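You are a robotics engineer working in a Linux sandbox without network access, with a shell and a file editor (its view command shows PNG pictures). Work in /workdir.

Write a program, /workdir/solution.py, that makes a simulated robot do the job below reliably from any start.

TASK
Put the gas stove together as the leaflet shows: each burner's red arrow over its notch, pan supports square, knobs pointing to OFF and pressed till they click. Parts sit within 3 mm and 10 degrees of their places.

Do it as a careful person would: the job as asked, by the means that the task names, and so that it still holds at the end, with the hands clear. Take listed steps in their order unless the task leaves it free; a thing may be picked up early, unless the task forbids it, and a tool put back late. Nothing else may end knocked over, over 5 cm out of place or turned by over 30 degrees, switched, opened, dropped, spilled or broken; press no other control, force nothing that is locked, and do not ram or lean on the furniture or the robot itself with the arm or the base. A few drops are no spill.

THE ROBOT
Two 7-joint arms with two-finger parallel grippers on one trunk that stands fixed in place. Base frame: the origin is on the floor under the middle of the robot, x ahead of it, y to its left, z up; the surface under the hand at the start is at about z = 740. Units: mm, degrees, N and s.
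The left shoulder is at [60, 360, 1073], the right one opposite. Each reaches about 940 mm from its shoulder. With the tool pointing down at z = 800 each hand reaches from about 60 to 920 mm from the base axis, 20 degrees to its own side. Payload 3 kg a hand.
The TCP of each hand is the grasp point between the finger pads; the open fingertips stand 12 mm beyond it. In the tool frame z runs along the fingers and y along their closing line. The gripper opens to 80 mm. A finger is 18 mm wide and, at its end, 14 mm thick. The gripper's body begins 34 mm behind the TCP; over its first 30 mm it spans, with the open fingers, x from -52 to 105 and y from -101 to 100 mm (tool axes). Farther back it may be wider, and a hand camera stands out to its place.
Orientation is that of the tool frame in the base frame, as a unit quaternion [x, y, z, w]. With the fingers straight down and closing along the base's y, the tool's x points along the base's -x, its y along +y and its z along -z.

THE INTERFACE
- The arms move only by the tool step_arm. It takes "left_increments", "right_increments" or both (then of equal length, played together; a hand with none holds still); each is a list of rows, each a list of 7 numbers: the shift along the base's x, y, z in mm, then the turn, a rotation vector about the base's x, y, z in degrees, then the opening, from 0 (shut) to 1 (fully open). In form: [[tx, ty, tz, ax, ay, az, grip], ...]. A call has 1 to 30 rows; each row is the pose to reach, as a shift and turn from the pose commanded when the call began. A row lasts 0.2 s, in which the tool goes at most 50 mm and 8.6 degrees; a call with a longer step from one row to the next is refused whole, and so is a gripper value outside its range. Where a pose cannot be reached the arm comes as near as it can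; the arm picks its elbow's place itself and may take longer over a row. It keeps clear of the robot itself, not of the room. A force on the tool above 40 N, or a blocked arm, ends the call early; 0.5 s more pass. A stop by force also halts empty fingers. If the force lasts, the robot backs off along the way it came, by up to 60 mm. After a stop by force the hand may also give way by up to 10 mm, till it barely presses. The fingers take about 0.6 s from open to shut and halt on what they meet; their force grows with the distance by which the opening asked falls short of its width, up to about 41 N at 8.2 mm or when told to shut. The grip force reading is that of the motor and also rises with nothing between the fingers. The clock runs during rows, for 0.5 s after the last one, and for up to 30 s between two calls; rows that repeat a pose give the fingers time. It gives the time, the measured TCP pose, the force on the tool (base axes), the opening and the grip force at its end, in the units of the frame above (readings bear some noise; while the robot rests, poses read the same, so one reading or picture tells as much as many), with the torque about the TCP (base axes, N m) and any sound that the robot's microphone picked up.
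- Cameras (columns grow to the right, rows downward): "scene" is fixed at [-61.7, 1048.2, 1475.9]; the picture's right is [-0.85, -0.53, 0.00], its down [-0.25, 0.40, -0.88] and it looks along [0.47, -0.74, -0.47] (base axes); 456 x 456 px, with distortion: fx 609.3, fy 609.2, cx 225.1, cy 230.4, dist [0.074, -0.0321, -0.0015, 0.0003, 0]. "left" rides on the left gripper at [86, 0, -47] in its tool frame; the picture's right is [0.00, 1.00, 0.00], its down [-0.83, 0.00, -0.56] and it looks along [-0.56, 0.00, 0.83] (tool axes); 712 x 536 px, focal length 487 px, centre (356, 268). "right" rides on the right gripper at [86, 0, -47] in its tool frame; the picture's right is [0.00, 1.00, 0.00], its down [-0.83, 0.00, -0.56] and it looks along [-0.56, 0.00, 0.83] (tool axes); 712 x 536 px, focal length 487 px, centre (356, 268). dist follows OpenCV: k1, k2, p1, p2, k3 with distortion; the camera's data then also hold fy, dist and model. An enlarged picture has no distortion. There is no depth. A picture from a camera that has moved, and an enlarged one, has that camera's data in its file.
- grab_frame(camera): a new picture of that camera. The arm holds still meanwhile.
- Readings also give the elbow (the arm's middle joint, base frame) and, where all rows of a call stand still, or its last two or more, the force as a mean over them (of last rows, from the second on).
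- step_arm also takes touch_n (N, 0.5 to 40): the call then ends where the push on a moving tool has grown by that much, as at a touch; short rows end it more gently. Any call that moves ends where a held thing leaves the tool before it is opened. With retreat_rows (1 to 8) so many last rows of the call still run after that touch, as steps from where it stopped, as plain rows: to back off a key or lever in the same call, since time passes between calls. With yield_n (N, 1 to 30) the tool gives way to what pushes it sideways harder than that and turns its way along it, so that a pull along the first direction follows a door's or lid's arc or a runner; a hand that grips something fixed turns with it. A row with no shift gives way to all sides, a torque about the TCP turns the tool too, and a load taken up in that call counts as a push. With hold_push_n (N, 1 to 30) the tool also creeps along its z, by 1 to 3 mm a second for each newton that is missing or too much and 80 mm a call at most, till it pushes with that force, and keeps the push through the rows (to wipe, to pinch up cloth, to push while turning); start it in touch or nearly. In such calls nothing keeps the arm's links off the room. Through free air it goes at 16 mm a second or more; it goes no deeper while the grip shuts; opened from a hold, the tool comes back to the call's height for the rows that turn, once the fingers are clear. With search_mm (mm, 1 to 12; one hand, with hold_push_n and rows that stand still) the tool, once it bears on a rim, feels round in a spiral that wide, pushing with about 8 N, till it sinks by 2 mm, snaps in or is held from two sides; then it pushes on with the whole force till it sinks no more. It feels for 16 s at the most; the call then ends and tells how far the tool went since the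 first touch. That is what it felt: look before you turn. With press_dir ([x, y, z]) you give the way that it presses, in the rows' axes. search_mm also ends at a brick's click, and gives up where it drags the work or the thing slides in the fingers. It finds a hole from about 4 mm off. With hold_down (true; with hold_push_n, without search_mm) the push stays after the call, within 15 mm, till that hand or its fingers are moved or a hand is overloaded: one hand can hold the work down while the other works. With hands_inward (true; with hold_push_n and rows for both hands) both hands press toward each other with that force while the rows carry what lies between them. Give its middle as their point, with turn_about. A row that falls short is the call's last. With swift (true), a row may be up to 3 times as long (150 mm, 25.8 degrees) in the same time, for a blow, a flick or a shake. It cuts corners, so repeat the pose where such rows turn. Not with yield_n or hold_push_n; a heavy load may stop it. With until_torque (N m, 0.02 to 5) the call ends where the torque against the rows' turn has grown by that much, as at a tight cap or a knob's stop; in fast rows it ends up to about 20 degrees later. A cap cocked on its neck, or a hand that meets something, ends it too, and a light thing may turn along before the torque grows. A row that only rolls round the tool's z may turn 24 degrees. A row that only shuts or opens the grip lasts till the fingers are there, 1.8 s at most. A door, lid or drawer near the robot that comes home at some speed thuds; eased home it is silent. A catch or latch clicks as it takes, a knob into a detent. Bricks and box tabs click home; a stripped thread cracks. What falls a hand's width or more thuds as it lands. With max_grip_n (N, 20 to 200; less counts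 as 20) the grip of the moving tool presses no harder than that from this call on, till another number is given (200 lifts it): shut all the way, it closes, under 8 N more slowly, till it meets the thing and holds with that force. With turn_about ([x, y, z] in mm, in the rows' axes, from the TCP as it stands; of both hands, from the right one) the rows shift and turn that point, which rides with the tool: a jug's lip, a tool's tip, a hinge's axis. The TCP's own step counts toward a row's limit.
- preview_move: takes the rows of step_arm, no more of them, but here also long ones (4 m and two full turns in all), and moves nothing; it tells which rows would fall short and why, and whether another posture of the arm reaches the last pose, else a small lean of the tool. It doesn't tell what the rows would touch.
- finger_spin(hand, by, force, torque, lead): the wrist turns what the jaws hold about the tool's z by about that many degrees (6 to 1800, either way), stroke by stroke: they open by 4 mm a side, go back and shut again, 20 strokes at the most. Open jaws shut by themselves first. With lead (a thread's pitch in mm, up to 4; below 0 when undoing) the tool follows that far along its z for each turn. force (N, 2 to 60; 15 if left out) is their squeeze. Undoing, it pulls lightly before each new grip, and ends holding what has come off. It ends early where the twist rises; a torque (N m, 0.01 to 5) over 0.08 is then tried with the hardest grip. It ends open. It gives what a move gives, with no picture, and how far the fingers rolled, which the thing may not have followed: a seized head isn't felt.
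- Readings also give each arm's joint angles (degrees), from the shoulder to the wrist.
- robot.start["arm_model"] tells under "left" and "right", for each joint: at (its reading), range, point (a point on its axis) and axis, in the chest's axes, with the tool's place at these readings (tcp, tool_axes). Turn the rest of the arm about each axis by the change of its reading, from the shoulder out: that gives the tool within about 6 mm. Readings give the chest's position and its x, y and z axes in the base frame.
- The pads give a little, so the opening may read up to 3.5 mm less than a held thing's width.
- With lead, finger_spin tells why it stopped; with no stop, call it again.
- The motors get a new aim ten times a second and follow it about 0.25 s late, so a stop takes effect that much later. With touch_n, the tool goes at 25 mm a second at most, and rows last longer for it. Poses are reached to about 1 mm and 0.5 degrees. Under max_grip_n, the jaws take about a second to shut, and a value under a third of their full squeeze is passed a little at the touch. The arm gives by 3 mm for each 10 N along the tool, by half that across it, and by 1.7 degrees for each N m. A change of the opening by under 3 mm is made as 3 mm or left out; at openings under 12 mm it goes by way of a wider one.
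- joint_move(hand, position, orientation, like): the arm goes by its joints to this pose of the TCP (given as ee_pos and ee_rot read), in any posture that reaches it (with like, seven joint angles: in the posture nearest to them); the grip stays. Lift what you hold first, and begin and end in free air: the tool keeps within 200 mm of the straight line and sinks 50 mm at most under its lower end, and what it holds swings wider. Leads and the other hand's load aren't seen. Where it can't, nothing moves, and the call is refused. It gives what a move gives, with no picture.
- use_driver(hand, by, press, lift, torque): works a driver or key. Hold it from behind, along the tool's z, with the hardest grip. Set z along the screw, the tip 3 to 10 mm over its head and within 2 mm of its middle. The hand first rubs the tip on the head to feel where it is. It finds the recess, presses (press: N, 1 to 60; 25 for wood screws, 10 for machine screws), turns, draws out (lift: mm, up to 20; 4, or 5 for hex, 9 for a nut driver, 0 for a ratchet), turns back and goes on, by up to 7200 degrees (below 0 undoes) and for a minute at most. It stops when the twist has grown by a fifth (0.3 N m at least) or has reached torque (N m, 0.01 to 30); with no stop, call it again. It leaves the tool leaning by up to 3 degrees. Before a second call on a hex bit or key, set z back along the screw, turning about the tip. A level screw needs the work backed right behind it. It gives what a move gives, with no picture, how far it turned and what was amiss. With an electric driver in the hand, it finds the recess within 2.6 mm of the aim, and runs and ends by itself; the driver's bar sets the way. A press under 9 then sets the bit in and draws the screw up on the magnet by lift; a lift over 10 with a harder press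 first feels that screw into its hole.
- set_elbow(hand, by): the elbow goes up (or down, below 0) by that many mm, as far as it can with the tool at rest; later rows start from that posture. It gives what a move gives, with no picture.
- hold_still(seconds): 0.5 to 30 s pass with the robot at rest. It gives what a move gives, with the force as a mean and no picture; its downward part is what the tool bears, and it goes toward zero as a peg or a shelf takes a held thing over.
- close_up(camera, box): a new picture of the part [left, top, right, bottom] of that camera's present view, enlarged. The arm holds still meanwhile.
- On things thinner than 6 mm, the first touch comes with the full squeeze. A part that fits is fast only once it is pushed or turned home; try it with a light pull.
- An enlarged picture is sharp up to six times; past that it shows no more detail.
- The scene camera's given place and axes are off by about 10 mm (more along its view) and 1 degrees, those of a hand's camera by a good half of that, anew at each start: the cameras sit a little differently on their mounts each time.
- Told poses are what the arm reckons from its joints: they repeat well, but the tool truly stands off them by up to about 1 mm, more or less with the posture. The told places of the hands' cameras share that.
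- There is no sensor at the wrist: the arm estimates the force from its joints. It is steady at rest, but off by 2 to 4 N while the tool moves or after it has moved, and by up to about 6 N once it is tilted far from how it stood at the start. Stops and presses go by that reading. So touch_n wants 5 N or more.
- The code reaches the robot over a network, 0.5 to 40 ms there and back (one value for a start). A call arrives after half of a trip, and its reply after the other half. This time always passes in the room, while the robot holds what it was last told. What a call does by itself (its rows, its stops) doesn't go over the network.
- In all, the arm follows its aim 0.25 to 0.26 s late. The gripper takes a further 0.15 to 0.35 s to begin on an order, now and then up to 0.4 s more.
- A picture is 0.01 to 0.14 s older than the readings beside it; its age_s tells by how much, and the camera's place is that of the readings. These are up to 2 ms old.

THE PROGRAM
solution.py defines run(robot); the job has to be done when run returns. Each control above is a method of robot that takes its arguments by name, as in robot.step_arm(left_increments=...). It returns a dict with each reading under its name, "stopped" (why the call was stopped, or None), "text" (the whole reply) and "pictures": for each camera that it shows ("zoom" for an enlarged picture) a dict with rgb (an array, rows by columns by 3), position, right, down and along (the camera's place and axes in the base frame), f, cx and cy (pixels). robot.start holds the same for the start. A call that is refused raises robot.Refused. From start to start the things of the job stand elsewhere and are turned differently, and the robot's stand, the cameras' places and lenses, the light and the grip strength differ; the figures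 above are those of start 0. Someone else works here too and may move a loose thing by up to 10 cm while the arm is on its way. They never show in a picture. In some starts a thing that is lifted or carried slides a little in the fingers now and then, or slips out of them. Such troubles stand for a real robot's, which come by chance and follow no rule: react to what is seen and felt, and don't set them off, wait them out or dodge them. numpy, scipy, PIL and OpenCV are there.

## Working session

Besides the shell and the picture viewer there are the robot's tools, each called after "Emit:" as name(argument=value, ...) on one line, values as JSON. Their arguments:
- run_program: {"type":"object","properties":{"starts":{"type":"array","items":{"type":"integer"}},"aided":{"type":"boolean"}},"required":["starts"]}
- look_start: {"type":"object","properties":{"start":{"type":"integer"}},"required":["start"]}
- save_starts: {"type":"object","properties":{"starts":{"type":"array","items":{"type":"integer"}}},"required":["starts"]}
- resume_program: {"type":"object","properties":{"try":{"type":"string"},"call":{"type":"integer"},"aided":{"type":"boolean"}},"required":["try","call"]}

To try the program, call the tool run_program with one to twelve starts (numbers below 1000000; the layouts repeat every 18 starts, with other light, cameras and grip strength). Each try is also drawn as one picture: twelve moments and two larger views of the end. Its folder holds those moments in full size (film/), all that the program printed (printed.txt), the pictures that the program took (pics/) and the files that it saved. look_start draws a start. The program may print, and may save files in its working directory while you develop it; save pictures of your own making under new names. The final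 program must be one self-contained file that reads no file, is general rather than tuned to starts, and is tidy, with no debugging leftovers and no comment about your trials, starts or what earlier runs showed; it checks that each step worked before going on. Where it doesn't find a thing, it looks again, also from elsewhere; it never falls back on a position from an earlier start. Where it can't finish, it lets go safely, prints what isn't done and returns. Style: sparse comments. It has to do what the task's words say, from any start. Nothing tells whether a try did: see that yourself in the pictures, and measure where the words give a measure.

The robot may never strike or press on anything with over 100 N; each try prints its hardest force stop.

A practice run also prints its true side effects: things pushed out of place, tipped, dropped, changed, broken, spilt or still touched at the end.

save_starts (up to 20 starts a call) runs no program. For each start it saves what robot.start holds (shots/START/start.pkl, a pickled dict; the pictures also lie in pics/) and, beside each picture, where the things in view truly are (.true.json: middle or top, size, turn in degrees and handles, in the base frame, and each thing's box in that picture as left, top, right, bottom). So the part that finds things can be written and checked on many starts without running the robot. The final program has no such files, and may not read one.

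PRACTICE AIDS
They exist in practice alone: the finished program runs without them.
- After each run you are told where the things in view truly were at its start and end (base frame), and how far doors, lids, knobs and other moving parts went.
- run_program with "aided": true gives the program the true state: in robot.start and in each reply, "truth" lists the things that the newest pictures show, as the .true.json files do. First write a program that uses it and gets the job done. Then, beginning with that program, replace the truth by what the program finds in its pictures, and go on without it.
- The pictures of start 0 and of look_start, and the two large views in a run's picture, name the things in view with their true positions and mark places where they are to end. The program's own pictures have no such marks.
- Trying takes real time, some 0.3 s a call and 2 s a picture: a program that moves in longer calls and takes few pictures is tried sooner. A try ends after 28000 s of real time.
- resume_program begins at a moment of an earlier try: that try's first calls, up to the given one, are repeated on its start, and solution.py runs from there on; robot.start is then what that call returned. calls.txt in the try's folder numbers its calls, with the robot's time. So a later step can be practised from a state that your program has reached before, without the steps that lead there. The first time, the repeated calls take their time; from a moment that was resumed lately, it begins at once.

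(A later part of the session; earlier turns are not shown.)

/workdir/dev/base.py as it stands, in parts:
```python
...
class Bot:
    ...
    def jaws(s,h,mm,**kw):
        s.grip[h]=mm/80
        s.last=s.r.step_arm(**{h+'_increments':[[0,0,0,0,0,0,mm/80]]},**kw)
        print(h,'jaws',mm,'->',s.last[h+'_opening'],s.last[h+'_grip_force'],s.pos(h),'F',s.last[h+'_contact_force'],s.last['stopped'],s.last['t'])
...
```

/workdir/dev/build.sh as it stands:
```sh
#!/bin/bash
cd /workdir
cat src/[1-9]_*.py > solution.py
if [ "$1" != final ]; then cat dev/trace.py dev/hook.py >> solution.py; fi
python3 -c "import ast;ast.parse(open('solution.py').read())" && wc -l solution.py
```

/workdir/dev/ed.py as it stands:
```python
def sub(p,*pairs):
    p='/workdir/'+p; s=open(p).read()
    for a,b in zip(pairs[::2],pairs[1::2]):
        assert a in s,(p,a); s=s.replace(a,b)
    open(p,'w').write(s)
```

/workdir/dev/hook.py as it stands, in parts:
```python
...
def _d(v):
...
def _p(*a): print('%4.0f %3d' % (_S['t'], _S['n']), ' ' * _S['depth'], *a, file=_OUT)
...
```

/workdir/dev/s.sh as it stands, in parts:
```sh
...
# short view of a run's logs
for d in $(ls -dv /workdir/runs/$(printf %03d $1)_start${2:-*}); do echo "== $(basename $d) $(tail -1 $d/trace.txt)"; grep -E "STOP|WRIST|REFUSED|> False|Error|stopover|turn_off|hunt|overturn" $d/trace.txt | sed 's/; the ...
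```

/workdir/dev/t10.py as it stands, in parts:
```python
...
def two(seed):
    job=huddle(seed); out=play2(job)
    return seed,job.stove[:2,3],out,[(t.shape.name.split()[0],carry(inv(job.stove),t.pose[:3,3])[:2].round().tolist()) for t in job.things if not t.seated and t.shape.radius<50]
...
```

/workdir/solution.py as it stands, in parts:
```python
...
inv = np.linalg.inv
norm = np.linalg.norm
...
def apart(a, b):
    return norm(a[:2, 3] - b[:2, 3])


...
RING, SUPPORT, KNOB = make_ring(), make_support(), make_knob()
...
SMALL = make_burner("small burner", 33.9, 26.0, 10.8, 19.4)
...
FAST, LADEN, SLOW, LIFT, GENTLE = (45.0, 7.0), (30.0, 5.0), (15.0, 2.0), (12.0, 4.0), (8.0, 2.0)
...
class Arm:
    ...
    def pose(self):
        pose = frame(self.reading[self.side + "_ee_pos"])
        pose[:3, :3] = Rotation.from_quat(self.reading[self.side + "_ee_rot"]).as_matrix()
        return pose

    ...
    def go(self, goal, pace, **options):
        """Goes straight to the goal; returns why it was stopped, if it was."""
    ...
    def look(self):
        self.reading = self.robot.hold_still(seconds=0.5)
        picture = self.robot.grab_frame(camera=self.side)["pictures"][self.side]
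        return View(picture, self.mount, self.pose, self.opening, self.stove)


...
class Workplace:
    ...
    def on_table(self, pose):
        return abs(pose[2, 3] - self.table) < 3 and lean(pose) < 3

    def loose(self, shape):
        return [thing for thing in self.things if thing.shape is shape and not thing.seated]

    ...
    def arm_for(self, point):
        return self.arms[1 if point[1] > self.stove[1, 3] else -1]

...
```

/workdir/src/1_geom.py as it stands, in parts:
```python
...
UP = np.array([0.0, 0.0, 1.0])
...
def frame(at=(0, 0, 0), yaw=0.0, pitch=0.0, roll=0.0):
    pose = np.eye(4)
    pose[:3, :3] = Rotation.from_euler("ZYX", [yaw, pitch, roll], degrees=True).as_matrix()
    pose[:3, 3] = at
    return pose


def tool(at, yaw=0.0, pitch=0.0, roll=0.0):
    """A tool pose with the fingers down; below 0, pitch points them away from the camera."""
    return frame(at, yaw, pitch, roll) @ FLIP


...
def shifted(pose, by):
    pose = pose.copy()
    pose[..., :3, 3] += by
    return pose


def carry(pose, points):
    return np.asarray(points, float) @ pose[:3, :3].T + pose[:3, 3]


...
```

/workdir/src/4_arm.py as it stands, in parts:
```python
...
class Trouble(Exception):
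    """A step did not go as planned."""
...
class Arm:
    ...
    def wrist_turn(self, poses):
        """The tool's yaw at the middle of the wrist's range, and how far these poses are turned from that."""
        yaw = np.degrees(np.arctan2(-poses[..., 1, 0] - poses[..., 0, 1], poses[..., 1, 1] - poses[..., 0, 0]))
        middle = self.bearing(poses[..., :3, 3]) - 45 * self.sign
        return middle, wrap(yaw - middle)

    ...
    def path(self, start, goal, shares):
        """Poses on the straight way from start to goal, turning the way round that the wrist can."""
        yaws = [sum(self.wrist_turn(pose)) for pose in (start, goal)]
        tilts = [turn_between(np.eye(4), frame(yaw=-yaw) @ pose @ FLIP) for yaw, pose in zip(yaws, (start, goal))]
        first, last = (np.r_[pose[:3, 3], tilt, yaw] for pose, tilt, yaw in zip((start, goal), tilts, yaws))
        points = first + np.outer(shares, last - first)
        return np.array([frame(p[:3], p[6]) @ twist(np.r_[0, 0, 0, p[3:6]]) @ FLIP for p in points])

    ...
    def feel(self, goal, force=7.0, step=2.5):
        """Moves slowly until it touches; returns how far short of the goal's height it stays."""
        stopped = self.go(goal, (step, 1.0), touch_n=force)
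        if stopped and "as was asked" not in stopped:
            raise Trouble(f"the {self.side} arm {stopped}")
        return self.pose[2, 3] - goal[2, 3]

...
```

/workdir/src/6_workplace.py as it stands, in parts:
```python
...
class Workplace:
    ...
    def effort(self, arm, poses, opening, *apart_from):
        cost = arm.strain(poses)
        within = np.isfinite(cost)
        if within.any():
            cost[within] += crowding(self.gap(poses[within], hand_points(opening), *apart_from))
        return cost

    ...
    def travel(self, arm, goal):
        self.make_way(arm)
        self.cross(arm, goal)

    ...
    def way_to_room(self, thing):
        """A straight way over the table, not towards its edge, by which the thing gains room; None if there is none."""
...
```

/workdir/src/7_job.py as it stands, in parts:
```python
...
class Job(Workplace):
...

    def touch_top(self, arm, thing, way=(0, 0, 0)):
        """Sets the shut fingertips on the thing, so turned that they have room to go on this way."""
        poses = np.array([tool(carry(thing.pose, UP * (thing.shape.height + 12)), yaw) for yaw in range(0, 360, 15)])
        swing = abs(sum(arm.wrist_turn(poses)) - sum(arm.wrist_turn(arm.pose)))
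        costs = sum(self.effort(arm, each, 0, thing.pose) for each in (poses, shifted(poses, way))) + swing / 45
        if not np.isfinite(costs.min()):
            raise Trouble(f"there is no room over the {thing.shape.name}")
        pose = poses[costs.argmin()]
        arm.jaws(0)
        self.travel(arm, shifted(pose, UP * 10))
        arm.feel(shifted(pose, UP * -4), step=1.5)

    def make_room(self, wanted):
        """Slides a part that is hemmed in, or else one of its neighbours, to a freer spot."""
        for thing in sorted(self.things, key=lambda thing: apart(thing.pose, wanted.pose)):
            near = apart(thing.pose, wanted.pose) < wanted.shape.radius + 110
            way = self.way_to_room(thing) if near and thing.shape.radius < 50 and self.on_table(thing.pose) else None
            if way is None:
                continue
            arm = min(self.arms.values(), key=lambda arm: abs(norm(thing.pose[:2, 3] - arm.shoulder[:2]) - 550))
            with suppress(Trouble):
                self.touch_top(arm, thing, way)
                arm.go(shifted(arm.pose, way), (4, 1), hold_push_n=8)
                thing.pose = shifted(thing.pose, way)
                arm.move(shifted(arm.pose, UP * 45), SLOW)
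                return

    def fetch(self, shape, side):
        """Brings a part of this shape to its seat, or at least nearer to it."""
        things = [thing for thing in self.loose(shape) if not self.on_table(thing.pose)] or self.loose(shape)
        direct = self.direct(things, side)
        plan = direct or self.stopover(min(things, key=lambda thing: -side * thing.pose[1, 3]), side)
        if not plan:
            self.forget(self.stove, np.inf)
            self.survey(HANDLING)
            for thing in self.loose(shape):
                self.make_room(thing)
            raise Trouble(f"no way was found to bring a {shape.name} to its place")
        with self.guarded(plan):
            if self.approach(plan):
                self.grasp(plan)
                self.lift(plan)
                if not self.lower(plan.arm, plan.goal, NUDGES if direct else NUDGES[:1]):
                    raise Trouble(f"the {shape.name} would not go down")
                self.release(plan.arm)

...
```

```bash
cd /workdir && python3 - <<'EOF'
import sys; sys.path.insert(0,'dev')
from ed import sub
s=open('src/7_job.py').read()
a=s.index('    def touch_top'); b=s.index('    def make_room')
s=s[:a]+'''    def touch_top(self, arm, thing, way=(0, 0, 0)):
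        """Sets the shut fingertips on the thing, so turned that they have room to go on this way."""
        top = carry(thing.pose, UP * thing.shape.height)
        for pitch in (0, 14, -14):
            poses = np.array([tool(top, yaw, pitch) @ frame([0, 0, -12]) for yaw in range(0, 360, 15)])
            swing = abs(sum(arm.wrist_turn(poses)) - sum(arm.wrist_turn(arm.pose)))
            costs = sum(self.effort(arm, each, 0, thing.pose) for each in (poses, shifted(poses, way))) + swing / 45
            if np.isfinite(costs.min()):
                arm.jaws(0)
                self.travel(arm, shifted(poses[costs.argmin()], UP * 10))
                arm.feel(shifted(poses[costs.argmin()], UP * -4), step=1.5)
                return
        raise Trouble(f"there is no room over the {thing.shape.name}")

'''+s[b:]
open('src/7_job.py','w').write(s)
EOF
cd dev && time OMP_NUM_THREADS=1 timeout 560 python3 t10.py 0 120
```

```text
with slides 56 of 120 [0, 0, 2, 0, 2, 1, 2, 1, 0, 1, 2, 1, 0, 1, 1, 0, 0, 1, 0, 0, 0, 0, 1, 0, 0, 0, 0, 2, 2, 0, 1, 0, 1, 2, 0, 2, 1, 0, 0, 2, 0, 2, 2, 2, 1, 0, 0, 0, 2, 2, 1, 2, 0, 0, 0, 0, 2, 0, 0, 2, 0, 1, 0, 0, 0, 0, 3, 2, 1, 1, 2, 0, 0, 0, 0, 1, 2, 0, 1, 0, 0, 0, 0, 0, 2, 2, 1, 1, 1, 0, 1, 0, 1, 2, 0, 2, 1, 1, 0, 0, 0, 2, 2, 0, 0, 1, 1, 0, 0, 1, 0, 0, 0, 0, 0, 0, 0, 0, 0, 3]
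26 [ 545. -200.] ['FAIL knob'] [('knob', [-50.0, 46.0])]
54 [ 545. -150.] ['FAIL knob'] [('knob', [-50.0, 1.0])]
63 [ 545. -150.] ['FAIL knob'] [('knob', [-52.0, 4.0])]
75 [ 545. -150.] ['slide', 'FAIL knob'] [('knob', [-49.0, 45.0])]
81 [ 545. -100.] ['FAIL knob'] [('knob', [-52.0, 12.0])]
113 [ 545. -150.] ['FAIL knob'] [('knob', [-51.0, 19.0])]
real	4m2.792s
user	7m30.625s
sys	0m28.686s
```

```bash
cd /workdir && python3 - <<'EOF'
s=open('src/7_job.py').read()
a=s.index('    def make_room'); b=s.index('    def fetch')
s=s[:a]+'''    def make_room(self, wanted):
        """Slides a part that is hemmed in, or else one of its neighbours, to a freer spot."""
        near = [thing for thing in self.things if thing.shape.radius < 50 and self.on_table(thing.pose)
                and apart(thing.pose, wanted.pose) < wanted.shape.radius + 110]
        for thing in sorted(near, key=lambda thing: apart(thing.pose, wanted.pose)):
            way, first = self.way_to_room(thing), self.arm_for(thing.pose[:3, 3])
            for arm in () if way is None else (first, self.arms[-first.sign]):
                with suppress(Trouble):
                    self.touch_top(arm, thing, way)
                    arm.go(shifted(arm.pose, way), (4, 1), hold_push_n=8)
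                    thing.pose = shifted(thing.pose, way)
                    arm.go(shifted(arm.pose, UP * 45), SLOW)
                    return

'''+s[b:]
open('src/7_job.py','w').write(s)
EOF
cat > dev/sab4.py <<'EOF'

_complete = Job.complete
_rng = np.random.default_rng(int(_tm.time() * 1000) % 100000)
def _complete2(self, step):
    if step == (SMALL, -1):
        b = self.loose(SMALL)[0]; ks = sorted(self.loose(KNOB), key=lambda k: apart(k.pose, b.pose))
        yb = np.clip(carry(inv(self.stove), b.pose[:3, 3])[1], -200, 200)
        sg = np.sign(ks[0].pose[1, 3] - b.pose[1, 3])
        for thing, (x, y) in ((b, (-80, yb)), (ks[0], (-_rng.uniform(52, 66), yb + sg * 56)), (ks[1], (-92, yb + sg * 86))):
            way = (carry(self.stove, [x, y, 0]) - thing.pose[:3, 3]) * [1, 1, 0]
            for arm in (self.arms[-1], self.arms[1]):
                with suppress(Trouble):
                    self.touch_top(arm, thing, way)
                    st = arm.go(shifted(arm.pose, way), (4, 1), hold_push_n=8)
                    thing.pose = shifted(thing.pose, way)
                    _p('SABOTAGE slide', _d(thing), way, st, arm.force, _d(arm.pose))
                    arm.go(shifted(arm.pose, UP * 45), SLOW)
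                    v = arm.look()
                    _p('SABOTAGE truth', [(t['centre'], t['tilt']) for t in v.truth if norm(np.array(t['centre'][:2]) - thing.pose[:2, 3]) < 25])
                    break
    return _complete(self, step)
Job.complete = _complete2
EOF
dev/build.sh && cat dev/sab4.py >> solution.py; cd dev; python3 - <<'EOF'
from t10 import *
for s in (26,54,63,75,81,113): print(two(s))
EOF
```

```text
1506 solution.py
(26, array([ 545., -200.]), ['FAIL knob'], [('knob', [-50.0, 46.0])])
(54, array([ 545., -150.]), ['FAIL knob'], [('knob', [-50.0, 1.0])])
(63, array([ 545., -150.]), ['FAIL knob'], [('knob', [-52.0, 4.0])])
(75, array([ 545., -150.]), ['slide', 'slide', 'FAIL knob'], [('knob', [-49.0, 45.0])])
(81, array([ 545., -100.]), ['FAIL knob'], [('knob', [-52.0, 12.0])])
(113, array([ 545., -150.]), ['FAIL knob'], [('knob', [-51.0, 19.0])])
```

Emit:
run_program(starts=[3,0,5,9,12,1], aided=true)

```text
start 3: the program ran to its end; ended at 705 s after 564 calls; force stops 0; side effects: none; picture: runs/048_start3/film.png
truly, at the start (base frame, mm): burner drip ring middle [572.0, 285.0, 746.0], turned 123.0 degrees; large brass burner middle [497.0, 61.0, 754.0], turned -161.0 degrees; pan support middle [864.0, 332.0, 765.0], turned 76.0 degrees; burner drip ring middle [590.0, -600.0, 746.0], turned 89.0 degrees; small brass burner middle [467.0, -257.0, 754.0], turned 167.0 degrees; pan support middle [845.0, -483.0, 765.0], turned -133.0 degrees; gas knob middle [550.0, -133.0, 752.0], turned 173.0 degrees; gas knob middle [559.0, -225.0, 752.0], turned -8.0 degrees; gas stove middle [752.0, -100.0, 784.0], turned -90.0 degrees
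truly, at the end (base frame, mm): burner drip ring middle [772.0, 28.0, 814.0], turned 124.0 degrees; large brass burner middle [773.0, 28.0, 830.0], turned -88.0 degrees; pan support middle [772.0, 27.0, 836.0], turned 89.0 degrees; burner drip ring middle [773.0, -229.0, 814.0], turned 93.0 degrees; small brass burner middle [773.0, -229.0, 830.0], turned -90.0 degrees; pan support middle [773.0, -229.0, 836.0], turned -90.0 degrees; gas knob middle [645.0, -67.0, 822.0], turned -92.0 degrees; gas knob middle [645.0, -133.0, 822.0], turned -92.0 degrees; gas stove middle [752.0, -100.0, 784.0], turned -90.0 degrees
drip ring: it slipped from the right hand
small burner: no way was found to bring a small burner to its place
small burner: it slipped from the right hand
pan support: it slipped from the left hand

start 0: the program ran to its end; ended at 577 s after 452 calls; force stops 0; side effects: none; picture: runs/048_start0/film.png
truly, at the start (base frame, mm): burner drip ring middle [537.0, 312.0, 746.0], turned 48.0 degrees; large brass burner middle [421.0, 36.0, 754.0], turned -175.0 degrees; pan support middle [802.0, 285.0, 765.0], turned 158.0 degrees; burner drip ring middle [501.0, -533.0, 746.0], turned 46.0 degrees; small brass burner middle [429.0, -334.0, 754.0], turned -79.0 degrees; pan support middle [806.0, -512.0, 765.0], turned -77.0 degrees; gas knob middle [445.0, -168.0, 752.0], turned 60.0 degrees; gas knob middle [466.0, -80.0, 752.0], turned 124.0 degrees; gas stove middle [652.0, -150.0, 784.0], turned -90.0 degrees; stove leaflet middle [937.0, -125.0, 873.0], turned -94.0 degrees
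truly, at the end (base frame, mm): burner drip ring middle [673.0, -23.0, 814.0], turned 49.0 degrees; large brass burner middle [673.0, -22.0, 830.0], turned -91.0 degrees; pan support middle [673.0, -22.0, 836.0], turned -180.0 degrees; burner drip ring middle [673.0, -277.0, 814.0], turned 47.0 degrees; small brass burner middle [674.0, -278.0, 830.0], turned -90.0 degrees; pan support middle [672.0, -278.0, 836.0], turned -90.0 degrees; gas knob middle [545.0, -183.0, 822.0], turned -91.0 degrees; gas knob middle [545.0, -117.0, 822.0], turned -91.0 degrees; gas stove middle [652.0, -150.0, 784.0], turned -90.0 degrees; stove leaflet middle [937.0, -125.0, 873.0], turned -94.0 degrees

start 5: the program ran to its end; ended at 740 s after 565 calls; force stops 0; side effects: none; picture: runs/048_start5/film.png
truly, at the start (base frame, mm): burner drip ring middle [498.0, 258.0, 746.0], turned -71.0 degrees; large brass burner middle [427.0, 50.0, 754.0], turned -52.0 degrees; pan support middle [735.0, 217.0, 765.0], turned -113.0 degrees; burner drip ring middle [495.0, -585.0, 746.0], turned -93.0 degrees; small brass burner middle [443.0, -368.0, 754.0], turned -173.0 degrees; pan support middle [726.0, -578.0, 765.0], turned 148.0 degrees; gas knob middle [427.0, -162.0, 752.0], turned 121.0 degrees; gas knob middle [454.0, -278.0, 752.0], turned 55.0 degrees; gas stove middle [652.0, -150.0, 784.0], turned -90.0 degrees
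truly, at the end (base frame, mm): burner drip ring middle [673.0, -23.0, 814.0], turned -56.0 degrees; large brass burner middle [673.0, -22.0, 830.0], turned -90.0 degrees; pan support middle [673.0, -22.0, 836.0], turned -90.0 degrees; burner drip ring middle [675.0, -277.0, 814.0], turned -100.0 degrees; small brass burner middle [674.0, -278.0, 830.0], turned -90.0 degrees; pan support middle [673.0, -278.0, 836.0], turned 180.0 degrees; gas knob middle [546.0, -118.0, 822.0], turned -89.0 degrees; gas knob middle [546.0, -184.0, 822.0], turned -89.0 degrees; gas stove middle [653.0, -150.0, 784.0], turned -90.0 degrees
drip ring: it slipped from the right hand
knob: no way was found to bring a knob to its place

start 9: the program ran to its end; ended at 659 s after 521 calls; force stops 0; side effects: none; picture: runs/048_start9/film.png
truly, at the start (base frame, mm): burner drip ring middle [566.0, 303.0, 746.0], turned -79.0 degrees; large brass burner middle [514.0, 91.0, 754.0], turned 52.0 degrees; pan support middle [784.0, 274.0, 765.0], turned 59.0 degrees; burner drip ring middle [673.0, -520.0, 746.0], turned -64.0 degrees; small brass burner middle [513.0, -300.0, 754.0], turned 171.0 degrees; pan support middle [912.0, -546.0, 765.0], turned 24.0 degrees; gas knob middle [557.0, -158.0, 752.0], turned 27.0 degrees; gas knob middle [522.0, -54.0, 752.0], turned 66.0 degrees; gas stove middle [752.0, -100.0, 784.0], turned -90.0 degrees
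truly, at the end (base frame, mm): burner drip ring middle [773.0, 27.0, 814.0], turned -80.0 degrees; large brass burner middle [774.0, 27.0, 830.0], turned -90.0 degrees; pan support middle [773.0, 28.0, 836.0], turned 90.0 degrees; burner drip ring middle [773.0, -227.0, 814.0], turned -65.0 degrees; small brass burner middle [773.0, -229.0, 830.0], turned -90.0 degrees; pan support middle [773.0, -228.0, 836.0], turned 90.0 degrees; gas knob middle [645.0, -133.0, 822.0], turned -91.0 degrees; gas knob middle [645.0, -67.0, 822.0], turned -88.0 degrees; gas stove middle [752.0, -100.0, 784.0], turned -90.0 degrees

start 12: the program ran to its end; ended at 616 s after 483 calls; force stops 0; side effects: none; picture: runs/048_start12/film.png
truly, at the start (base frame, mm): burner drip ring middle [489.0, 191.0, 746.0], turned 97.0 degrees; large brass burner middle [488.0, -20.0, 754.0], turned -61.0 degrees; pan support middle [711.0, 220.0, 765.0], turned 52.0 degrees; burner drip ring middle [567.0, -631.0, 746.0], turned -119.0 degrees; small brass burner middle [474.0, -414.0, 754.0], turned -130.0 degrees; pan support middle [788.0, -597.0, 765.0], turned -104.0 degrees; gas knob middle [501.0, -122.0, 752.0], turned -103.0 degrees; gas knob middle [515.0, -212.0, 752.0], turned -55.0 degrees; gas stove middle [702.0, -200.0, 784.0], turned -90.0 degrees
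truly, at the end (base frame, mm): burner drip ring middle [724.0, -73.0, 814.0], turned 97.0 degrees; large brass burner middle [723.0, -72.0, 830.0], turned -90.0 degrees; pan support middle [724.0, -71.0, 836.0], turned 90.0 degrees; burner drip ring middle [723.0, -327.0, 814.0], turned -119.0 degrees; small brass burner middle [723.0, -328.0, 830.0], turned -90.0 degrees; pan support middle [722.0, -329.0, 836.0], turned -90.0 degrees; gas knob middle [595.0, -167.0, 822.0], turned -89.0 degrees; gas knob middle [595.0, -233.0, 822.0], turned -88.0 degrees; gas stove middle [702.0, -200.0, 784.0], turned -90.0 degrees

start 1: the program ran to its end; ended at 558 s after 441 calls; force stops 0; side effects: none; picture: runs/048_start1/film.png
truly, at the start (base frame, mm): burner drip ring middle [525.0, 309.0, 746.0], turned -37.0 degrees; large brass burner middle [422.0, 55.0, 754.0], turned -11.0 degrees; pan support middle [782.0, 279.0, 765.0], turned 140.0 degrees; burner drip ring middle [508.0, -593.0, 746.0], turned 124.0 degrees; small brass burner middle [415.0, -329.0, 754.0], turned 65.0 degrees; pan support middle [777.0, -509.0, 765.0], turned -146.0 degrees; gas knob middle [399.0, -224.0, 752.0], turned 22.0 degrees; gas knob middle [439.0, -64.0, 752.0], turned -32.0 degrees; gas stove middle [652.0, -100.0, 784.0], turned -90.0 degrees
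truly, at the end (base frame, mm): burner drip ring middle [673.0, 27.0, 814.0], turned -38.0 degrees; large brass burner middle [674.0, 27.0, 830.0], turned -90.0 degrees; pan support middle [673.0, 28.0, 836.0], turned 180.0 degrees; burner drip ring middle [672.0, -228.0, 814.0], turned 125.0 degrees; small brass burner middle [673.0, -227.0, 830.0], turned -90.0 degrees; pan support middle [673.0, -229.0, 836.0], turned 180.0 degrees; gas knob middle [545.0, -133.0, 822.0], turned -88.0 degrees; gas knob middle [545.0, -67.0, 822.0], turned -90.0 degrees; gas stove middle [652.0, -100.0, 784.0], turned -90.0 degrees
```

```bash
cd /workdir && for s in 3 5 9 0; do echo == $s; grep -h -E "SABOTAGE|STOP|way_to_room|stove_unm" runs/048_start$s/trace.txt | sed 's/; the commanded pose is now the measured one//' | cut -c1-190; done; grep -n -E "feel|open " runs/048_start5/trace.txt | cut -c1-110 | awk '{print}' | head -70
```

```text
== 3
 170 143   STOP stopped in row 11 (right hand): the held thing left the tool [549.1, -670.0, 844.4] 9.3 0.0 11
 182 153  stove_unmoved -> True
 298 235  SABOTAGE slide small burner[564.8 -257.3 740.0 y77.0 l0.0] [97.8 -0.2  0. ] None [-5.3, -2.0, 10.4] <565.1 -256.9 780.4 y0 p-0 r-0>
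 300 238  SABOTAGE truth [([564.0, -257.0, 754.0], 0)]
 309 242  SABOTAGE slide knob[553.0 -171.3 739.9 y-97.0 l0.0] [  2.2 -38.3   0. ] None [-0.6, -1.0, 10.9] <554.0 -169.8 776.2 y-0 p-0 r0>
 312 245  SABOTAGE truth [([553.0, -171.0, 752.0], 0)]
 336 266   way_to_room small burner[565.2 -256.9 738.8 y77.5 l0.0]
 336 266   way_to_room -> [-42.4 -42.4   0. ]
 355 276  stove_unmoved -> True
 372 289    STOP stopped in row 4 (right hand): the held thing left the tool [521.3, -297.6, 852.9] 35.9 57.6 4
 383 299  stove_unmoved -> True
 447 348    STOP stopped in row 3 (left hand): the held thing left the tool [819.9, 342.2, 875.1] 0.0 78.5 5
 461 359  stove_unmoved -> True
== 5
 167 137   STOP stopped in row 10 (right hand): the held thing left the tool [494.5, -665.4, 840.2] 9.4 0.0 11
 180 147  stove_unmoved -> True
 280 219  SABOTAGE slide small burner[464.3 -349.9 739.7 y97.2 l0.0] [21.6 17.1  0. ] None [-18.7, -8.0, 6.7] <457.9 -352.4 757.2 y-0 p-2 r1>
 282 222  SABOTAGE truth []
 297 228  SABOTAGE slide knob[490.6 -294.0 739.4 y144.5 l0.0] [ 36.8 -16.    0. ] None [-1.1, 2.2, 6.6] <487.4 -294.3 777.8 y180 p14 r0>
 300 231  SABOTAGE truth [([491.0, -294.0, 752.0], 0)]
 314 237  SABOTAGE slide knob[452.4 -263.9 739.1 y-150.5 l0.0] [  25.2 -102.6    0. ] None [-0.2, 3.3, 6.3] <453.1 -263.3 775.8 y180 p0 r-0>
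 317 240  SABOTAGE truth [([452.0, -265.0, 752.0], 0)]
 532 405   way_to_room knob[490.8 -293.5 739.1 y145.5 l0.0]
 532 405   way_to_room -> [-52.  30.   0.]
 576 431  stove_unmoved -> False
== 9
 270 218  SABOTAGE slide small burner[564.4 -299.1 739.3 y81.4 l0.0] [51.6 -0.   0. ] None [-4.6, -1.3, 10.0] <564.1 -299.3 780.3 y-0 p0 r0>
 272 221  SABOTAGE truth [([565.0, -299.0, 754.0], 0)]
 288 226  SABOTAGE slide knob[586.0 -243.2 739.3 y116.2 l0.0] [ 29.5 -85.2   0. ] None [-1.6, 0.5, 6.2] <584.1 -241.6 777.8 y-180 p14 r-0>
 291 229  SABOTAGE truth [([586.0, -243.0, 752.0], 0)]
 308 235  SABOTAGE slide knob[552.5 -213.1 738.9 y155.6 l0.0] [  30.5 -159.9    0. ] None [-0.9, 2.7, 8.4] <553.6 -211.0 776.0 y180 p0 r-0>
 310 238  SABOTAGE truth [([552.0, -214.0, 752.0], 0)]
== 0
 254 200  SABOTAGE slide small burner[464.9 -334.1 739.9 y-168.6 l0.0] [35.7 -0.   0. ] None [-4.6, -0.4, 9.4] <465.2 -334.2 780.2 y0 p0 r0>
 256 203  SABOTAGE truth [([464.0, -333.0, 754.0], 0)]
 269 208  SABOTAGE slide knob[483.9 -278.1 739.7 y149.4 l0.0] [  38.6 -110.     0. ] None [-2.4, 3.0, 9.1] <485.0 -276.8 776.1 y0 p-0 r-0>
 272 211  SABOTAGE truth [([483.0, -278.0, 752.0], 0)]
 290 217  SABOTAGE slide knob[453.0 -248.1 739.9 y-146.6 l0.0] [ -14.  -168.7    0. ] None [-0.1, 3.3, 8.4] <453.9 -247.2 776.3 y-0 p-0 r0>
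 292 220  SABOTAGE truth [([452.0, -247.0, 752.0], 0)]
28: 116  98   feel short 0.3 lat [ 0.2 -0.1] F [1.8, -1.4, 0.1]  q [2, 29, 3, 136, -4, 16, -37]
33: 132 110    feel short -0.5 lat [-0.1 -0.1] F [0.6, 0.0, -1.0]  q [3, 55, 21, 76, 20, 59, -22]
35: 133 111   open 9.4 [713.6, 47.4, 831.3] [0.3, 1.0, 0.1]
47: 163 135   feel short 0.5 lat [0.1 0.3] F [0.4, 0.8, 0.4]  q [-23, 32, -10, 129, 15, 20, -46]
51: 168 138    open 10.1 [494.5, -665.2, 840.4] [0.0, 1.0, -1.4]
62: 195 158   feel short 0.4 lat [ 0.6 -0.3] F [0.0, 0.5, -0.5]  q [-37, 30, 1, 132, -3, 18, -18]
67: 210 169    feel short 0.1 lat [0.8 0.1] F [0.5, 0.0, -0.6]  q [-39, 35, 35, 121, 32, 29, -20]
69: 212 170   open 9.4 [652.7, -356.1, 830.9] [0.6, -0.1, 0.0]
79: 236 190   feel short 0.2 lat [-0.4  0.3] F [-0.3, 0.5, 0.0]  q [24, 38, 24, 119, -30, 29, 82]
84: 251 202    feel short 1.0 lat [-0.7  0.6] F [0.6, 0.8, -0.6]  q [14, 49, 19, 83, -18, 51, 89]
86: 252 203   open 36.0 [691.5, -5.9, 840.2] [0.3, 0.8, 0.0]
92: 278 218   feel short 0.1 lat [ 0.1 -1. ] F [1.4, 1.2, -0.1]  q [-10, 16, 6, 157, -12, 7, 7]
100: 294 227   feel short 6.9 lat [-0.1 -0.7] F [0.5, 0.5, 0.2] touch q [-12, 22, 11, 146, -104, 3, -78]
106: 307 235   feel short 5.3 lat [0.8 0.6] F [1.1, 0.2, -0.3] touch q [-9, 23, 29, 148, -42, 16, -121]
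111: 318 242    open 80.1 [452.9, -263.7, 818.5] [1.3, 0.0, -0.9]
122: 341 259   feel short -0.5 lat [-0.1 -0. ] F [1.2, -0.5, -0.5]  q [-47, 21, 33, 156, -11, 20, 38]
126: 356 268    feel short 0.7 lat [0.3 0.3] F [0.8, -1.1, 0.6]  q [-26, 47, 43, 97, -42, 67, -6]
128: 358 269   open 78.4 [673.3, -278.0, 832.3] [0.7, -0.6, -0.1]
138: 387 292   feel short 0.3 lat [-0.   0.3] F [1.9, -2.6, 0.5]  q [0, 51, 8, 84, 7, 49, -112]
142: 399 301    feel short 0.5 lat [ 0.4 -0.1] F [0.6, 1.2, -3.6]  q [21, 39, 7, 96, 10, 40, -71]
144: 400 302   open 22.4 [673.4, 22.7, 860.0] [1.1, 0.1, -0.7]
154: 426 322   feel short 0.0 lat [ 0.  -0.5] F [1.2, -0.2, 0.2]  q [-55, 55, 37, 92, -26, 43, -70]
158: 439 331    feel short 0.5 lat [-0.   0.5] F [1.8, 0.3, -1.0]  q [-47, 42, 51, 112, -29, 43, -72]
160: 440 332   open 22.4 [672.9, -323.2, 858.7] [1.7, 0.0, 0.1]
179: 466 357   feel short -0.5 lat [-0.6  0.9] F [1.4, 0.9, -0.7]  q [-133, -25, 152, 159, -5, -13, 46]
186: 484 367    feel short 1.3 lat [ 0.8 -0.7] F [3.7, -2.4, 2.1]  q [-118, -30, 140, 122, 49, 50, -142]
188: 485 368   open 42.0 [545.2, -117.7, 837.9] [1.6, -1.0, -0.3]
196: 508 383     feel short 3.8 lat [ 0.2 -0.4] F [-0.5, -1.1, 4.2]  q [46, 39, -2, 96, 2, 45, -2]
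211: 545 410    feel short 7.2 lat [0.3 0.3] F [0.6, 0.8, 0.2] touch q [22, 23, -20, 152, -43, -10, -133]
233: 661 502   feel short 0.4 lat [-0.3 -0.2] F [-1.3, -1.5, 2.0]  q [59, 60, -2, 71, 10, 54, 46]
237: 680 512    feel short 0.5 lat [-0.2  0.3] F [2.5, -0.9, 1.5]  q [39, 49, 13, 82, -23, 49, -86]
239: 680 513   open 42.0 [545.6, -183.9, 832.6] [2.5, -0.7, 1.6]
245: 702 527     feel short 4.1 lat [0.3 0. ] F [1.6, 0.7, 0.6] touch q [12, 17, 7, 134, -4, 29, 8]
```

```bash
cd /workdir && python3 - <<'EOF'
import sys; sys.path.insert(0,'dev')
from ed import sub
sub('src/7_job.py',
'''"""Sets the shut fingertips on the thing, so turned that they have room to go on this way."""''',
'''"""Sets the shut fingertips on the thing, with room to go on this way; False if they don't feel it."""''',
'''                arm.feel(shifted(poses[costs.argmin()], UP * -4), step=1.5)
                return
''','''                return arm.feel(shifted(poses[costs.argmin()], UP * -4), step=1.5) > 2
''',
'''                    self.touch_top(arm, thing, way)
                    arm.go(shifted(arm.pose, way), (4, 1), hold_push_n=8)
                    thing.pose = shifted(thing.pose, way)
''','''                    if self.touch_top(arm, thing, way):
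                        arm.go(shifted(arm.pose, way), (4, 1), hold_push_n=8)
                        thing.pose = shifted(thing.pose, way)
''')
EOF
grep -h -A1 "touch_top" runs/048*/trace.txt | grep feel | awk '{print $5}' | sort -n | tr '\n' ' '; dev/build.sh final; awk 'length>120' solution.py; sed -n '/    def lift/,/    def gauge/p;/    def touch_top/,/    def misturn/p;/    def press/,$p' solution.py
```

```text
4.1 4.4 4.5 4.7 4.9 5.0 5.0 5.3 5.9 6.8 1392 solution.py
    def lift(self, plan):
        """Lifts the grasped part, drawing it out first if it reaches under the edge of the glass."""
        arm, thing, away = plan.arm, plan.thing, self.off_glass(plan.thing.pose)
        out = unit(away) * max(thing.shape.radius + 7 - norm(away), 0)
        if norm(out) > 1:
            arm.move(shifted(arm.pose, out + UP * 2), GENTLE)
            thing.pose = shifted(thing.pose, out)
        arm.move(shifted(thing.pose @ plan.hold, UP * (90 if thing.shape is RING else 45)), LIFT)

    def gauge(self, arm):
    def touch_top(self, arm, thing, way=(0, 0, 0)):
        """Sets the shut fingertips on the thing, with room to go on this way; False if they don't feel it."""
        top = carry(thing.pose, UP * thing.shape.height)
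        for pitch in (0, 14, -14):
            poses = np.array([tool(top, yaw, pitch) @ frame([0, 0, -12]) for yaw in range(0, 360, 15)])
            swing = abs(sum(arm.wrist_turn(poses)) - sum(arm.wrist_turn(arm.pose)))
            costs = sum(self.effort(arm, each, 0, thing.pose) for each in (poses, shifted(poses, way))) + swing / 45
            if np.isfinite(costs.min()):
                arm.jaws(0)
                self.travel(arm, shifted(poses[costs.argmin()], UP * 10))
                return arm.feel(shifted(poses[costs.argmin()], UP * -4), step=1.5) > 2
        raise Trouble(f"there is no room over the {thing.shape.name}")

    def make_room(self, wanted):
        """Slides a part that is hemmed in, or else one of its neighbours, to a freer spot."""
        near = [thing for thing in self.things if thing.shape.radius < 50 and self.on_table(thing.pose)
                and apart(thing.pose, wanted.pose) < wanted.shape.radius + 110]
        for thing in sorted(near, key=lambda thing: apart(thing.pose, wanted.pose)):
            way, first = self.way_to_room(thing), self.arm_for(thing.pose[:3, 3])
            for arm in () if way is None else (first, self.arms[-first.sign]):
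                with suppress(Trouble):
                    if self.touch_top(arm, thing, way):
                        arm.go(shifted(arm.pose, way), (4, 1), hold_push_n=8)
                        thing.pose = shifted(thing.pose, way)
                    arm.go(shifted(arm.pose, UP * 45), SLOW)
                    return

    def fetch(self, shape, side):
        """Brings a part of this shape to its seat, or at least nearer to it."""
        things = [thing for thing in self.loose(shape) if not self.on_table(thing.pose)] or self.loose(shape)
        direct = self.direct(things, side)
        plan = direct or self.stopover(min(things, key=lambda thing: -side * thing.pose[1, 3]), side)
        if not plan:
            self.forget(self.stove, np.inf)
            self.survey(HANDLING)
            for thing in self.loose(shape):
                self.make_room(thing)
            raise Trouble(f"no way was found to bring a {shape.name} to its place")
        with self.guarded(plan):
            if self.approach(plan):
                self.grasp(plan)
                self.lift(plan)
                if not self.lower(plan.arm, plan.goal, NUDGES if direct else NUDGES[:1]):
                    raise Trouble(f"the {shape.name} would not go down")
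                self.release(plan.arm)

    def misturn(self, thing, side):
    def press(self, arm, knob):
        """Presses the knob with the shut fingertips until it clicks."""
        arm.clicked = False
        try:
            self.touch_top(arm, knob)
            for _ in range(16):
                if arm.clicked or arm.force[2] > 34 or arm.step([[0, 0, -1.2, 0, 0, 0, 0]]):
                    break
        finally:
            knob.clicked = arm.clicked
            arm.move(shifted(arm.pose, UP * 50), SLOW)
        if not knob.clicked:
            raise Trouble("the knob did not click")

    def advance(self, shape, side):
        """Takes this step one stage further: finds the part, fetches it, or checks and finishes it."""
        self.survey([shape])
        if not self.loose(shape):
            raise Stuck(f"no loose {shape.name} was found")
        thing = next((thing for thing in self.loose(shape) if self.sits(thing, side, 2) and not thing.rejected), None)
        if thing is None:
            self.fetch(shape, side)
        elif not self.inspect(thing, side):
            thing.rejected = not thing.clicked
            raise Trouble("it is not seen to sit in its place")
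        elif shape is KNOB and self.misturn(thing, side) > (8 if thing.clicked or thing.twists > 1 else 3.5):
            self.turn_off(self.arms[side], thing)
        elif shape is KNOB and not thing.clicked:
            self.press(self.arms[side], thing)
        else:
            thing.seated, self.done[shape, side] = True, thing

    def complete(self, step):
        for _ in range(16):
            try:
                self.advance(*step)
            except Trouble as trouble:
                print(f"{step[0].name}: {trouble}")
                if not self.stove_unmoved():
                    self.locate()
            if step in self.done:
                return
        raise Stuck(f"a {step[0].name} could not be fitted")

    def work(self):
        self.locate()
        self.survey(HANDLING)
        for step in STEPS:
            self.complete(step)
        for step in ((SUPPORT, -1), (SUPPORT, 1)):
            self.done.pop(step).seated = False
            self.complete(step)


def run(robot):
    job = Job(robot)
    try:
        job.work()
    except (Stuck, Trouble) as reason:
        print(reason)
    for arm in job.arms.values():
        with suppress(Trouble):
            job.cross(arm, arm.home)
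    for shape, side in STEPS:
        if (shape, side) not in job.done:
            print(f"not done: the {job.arms[side].side} {shape.name}")
```

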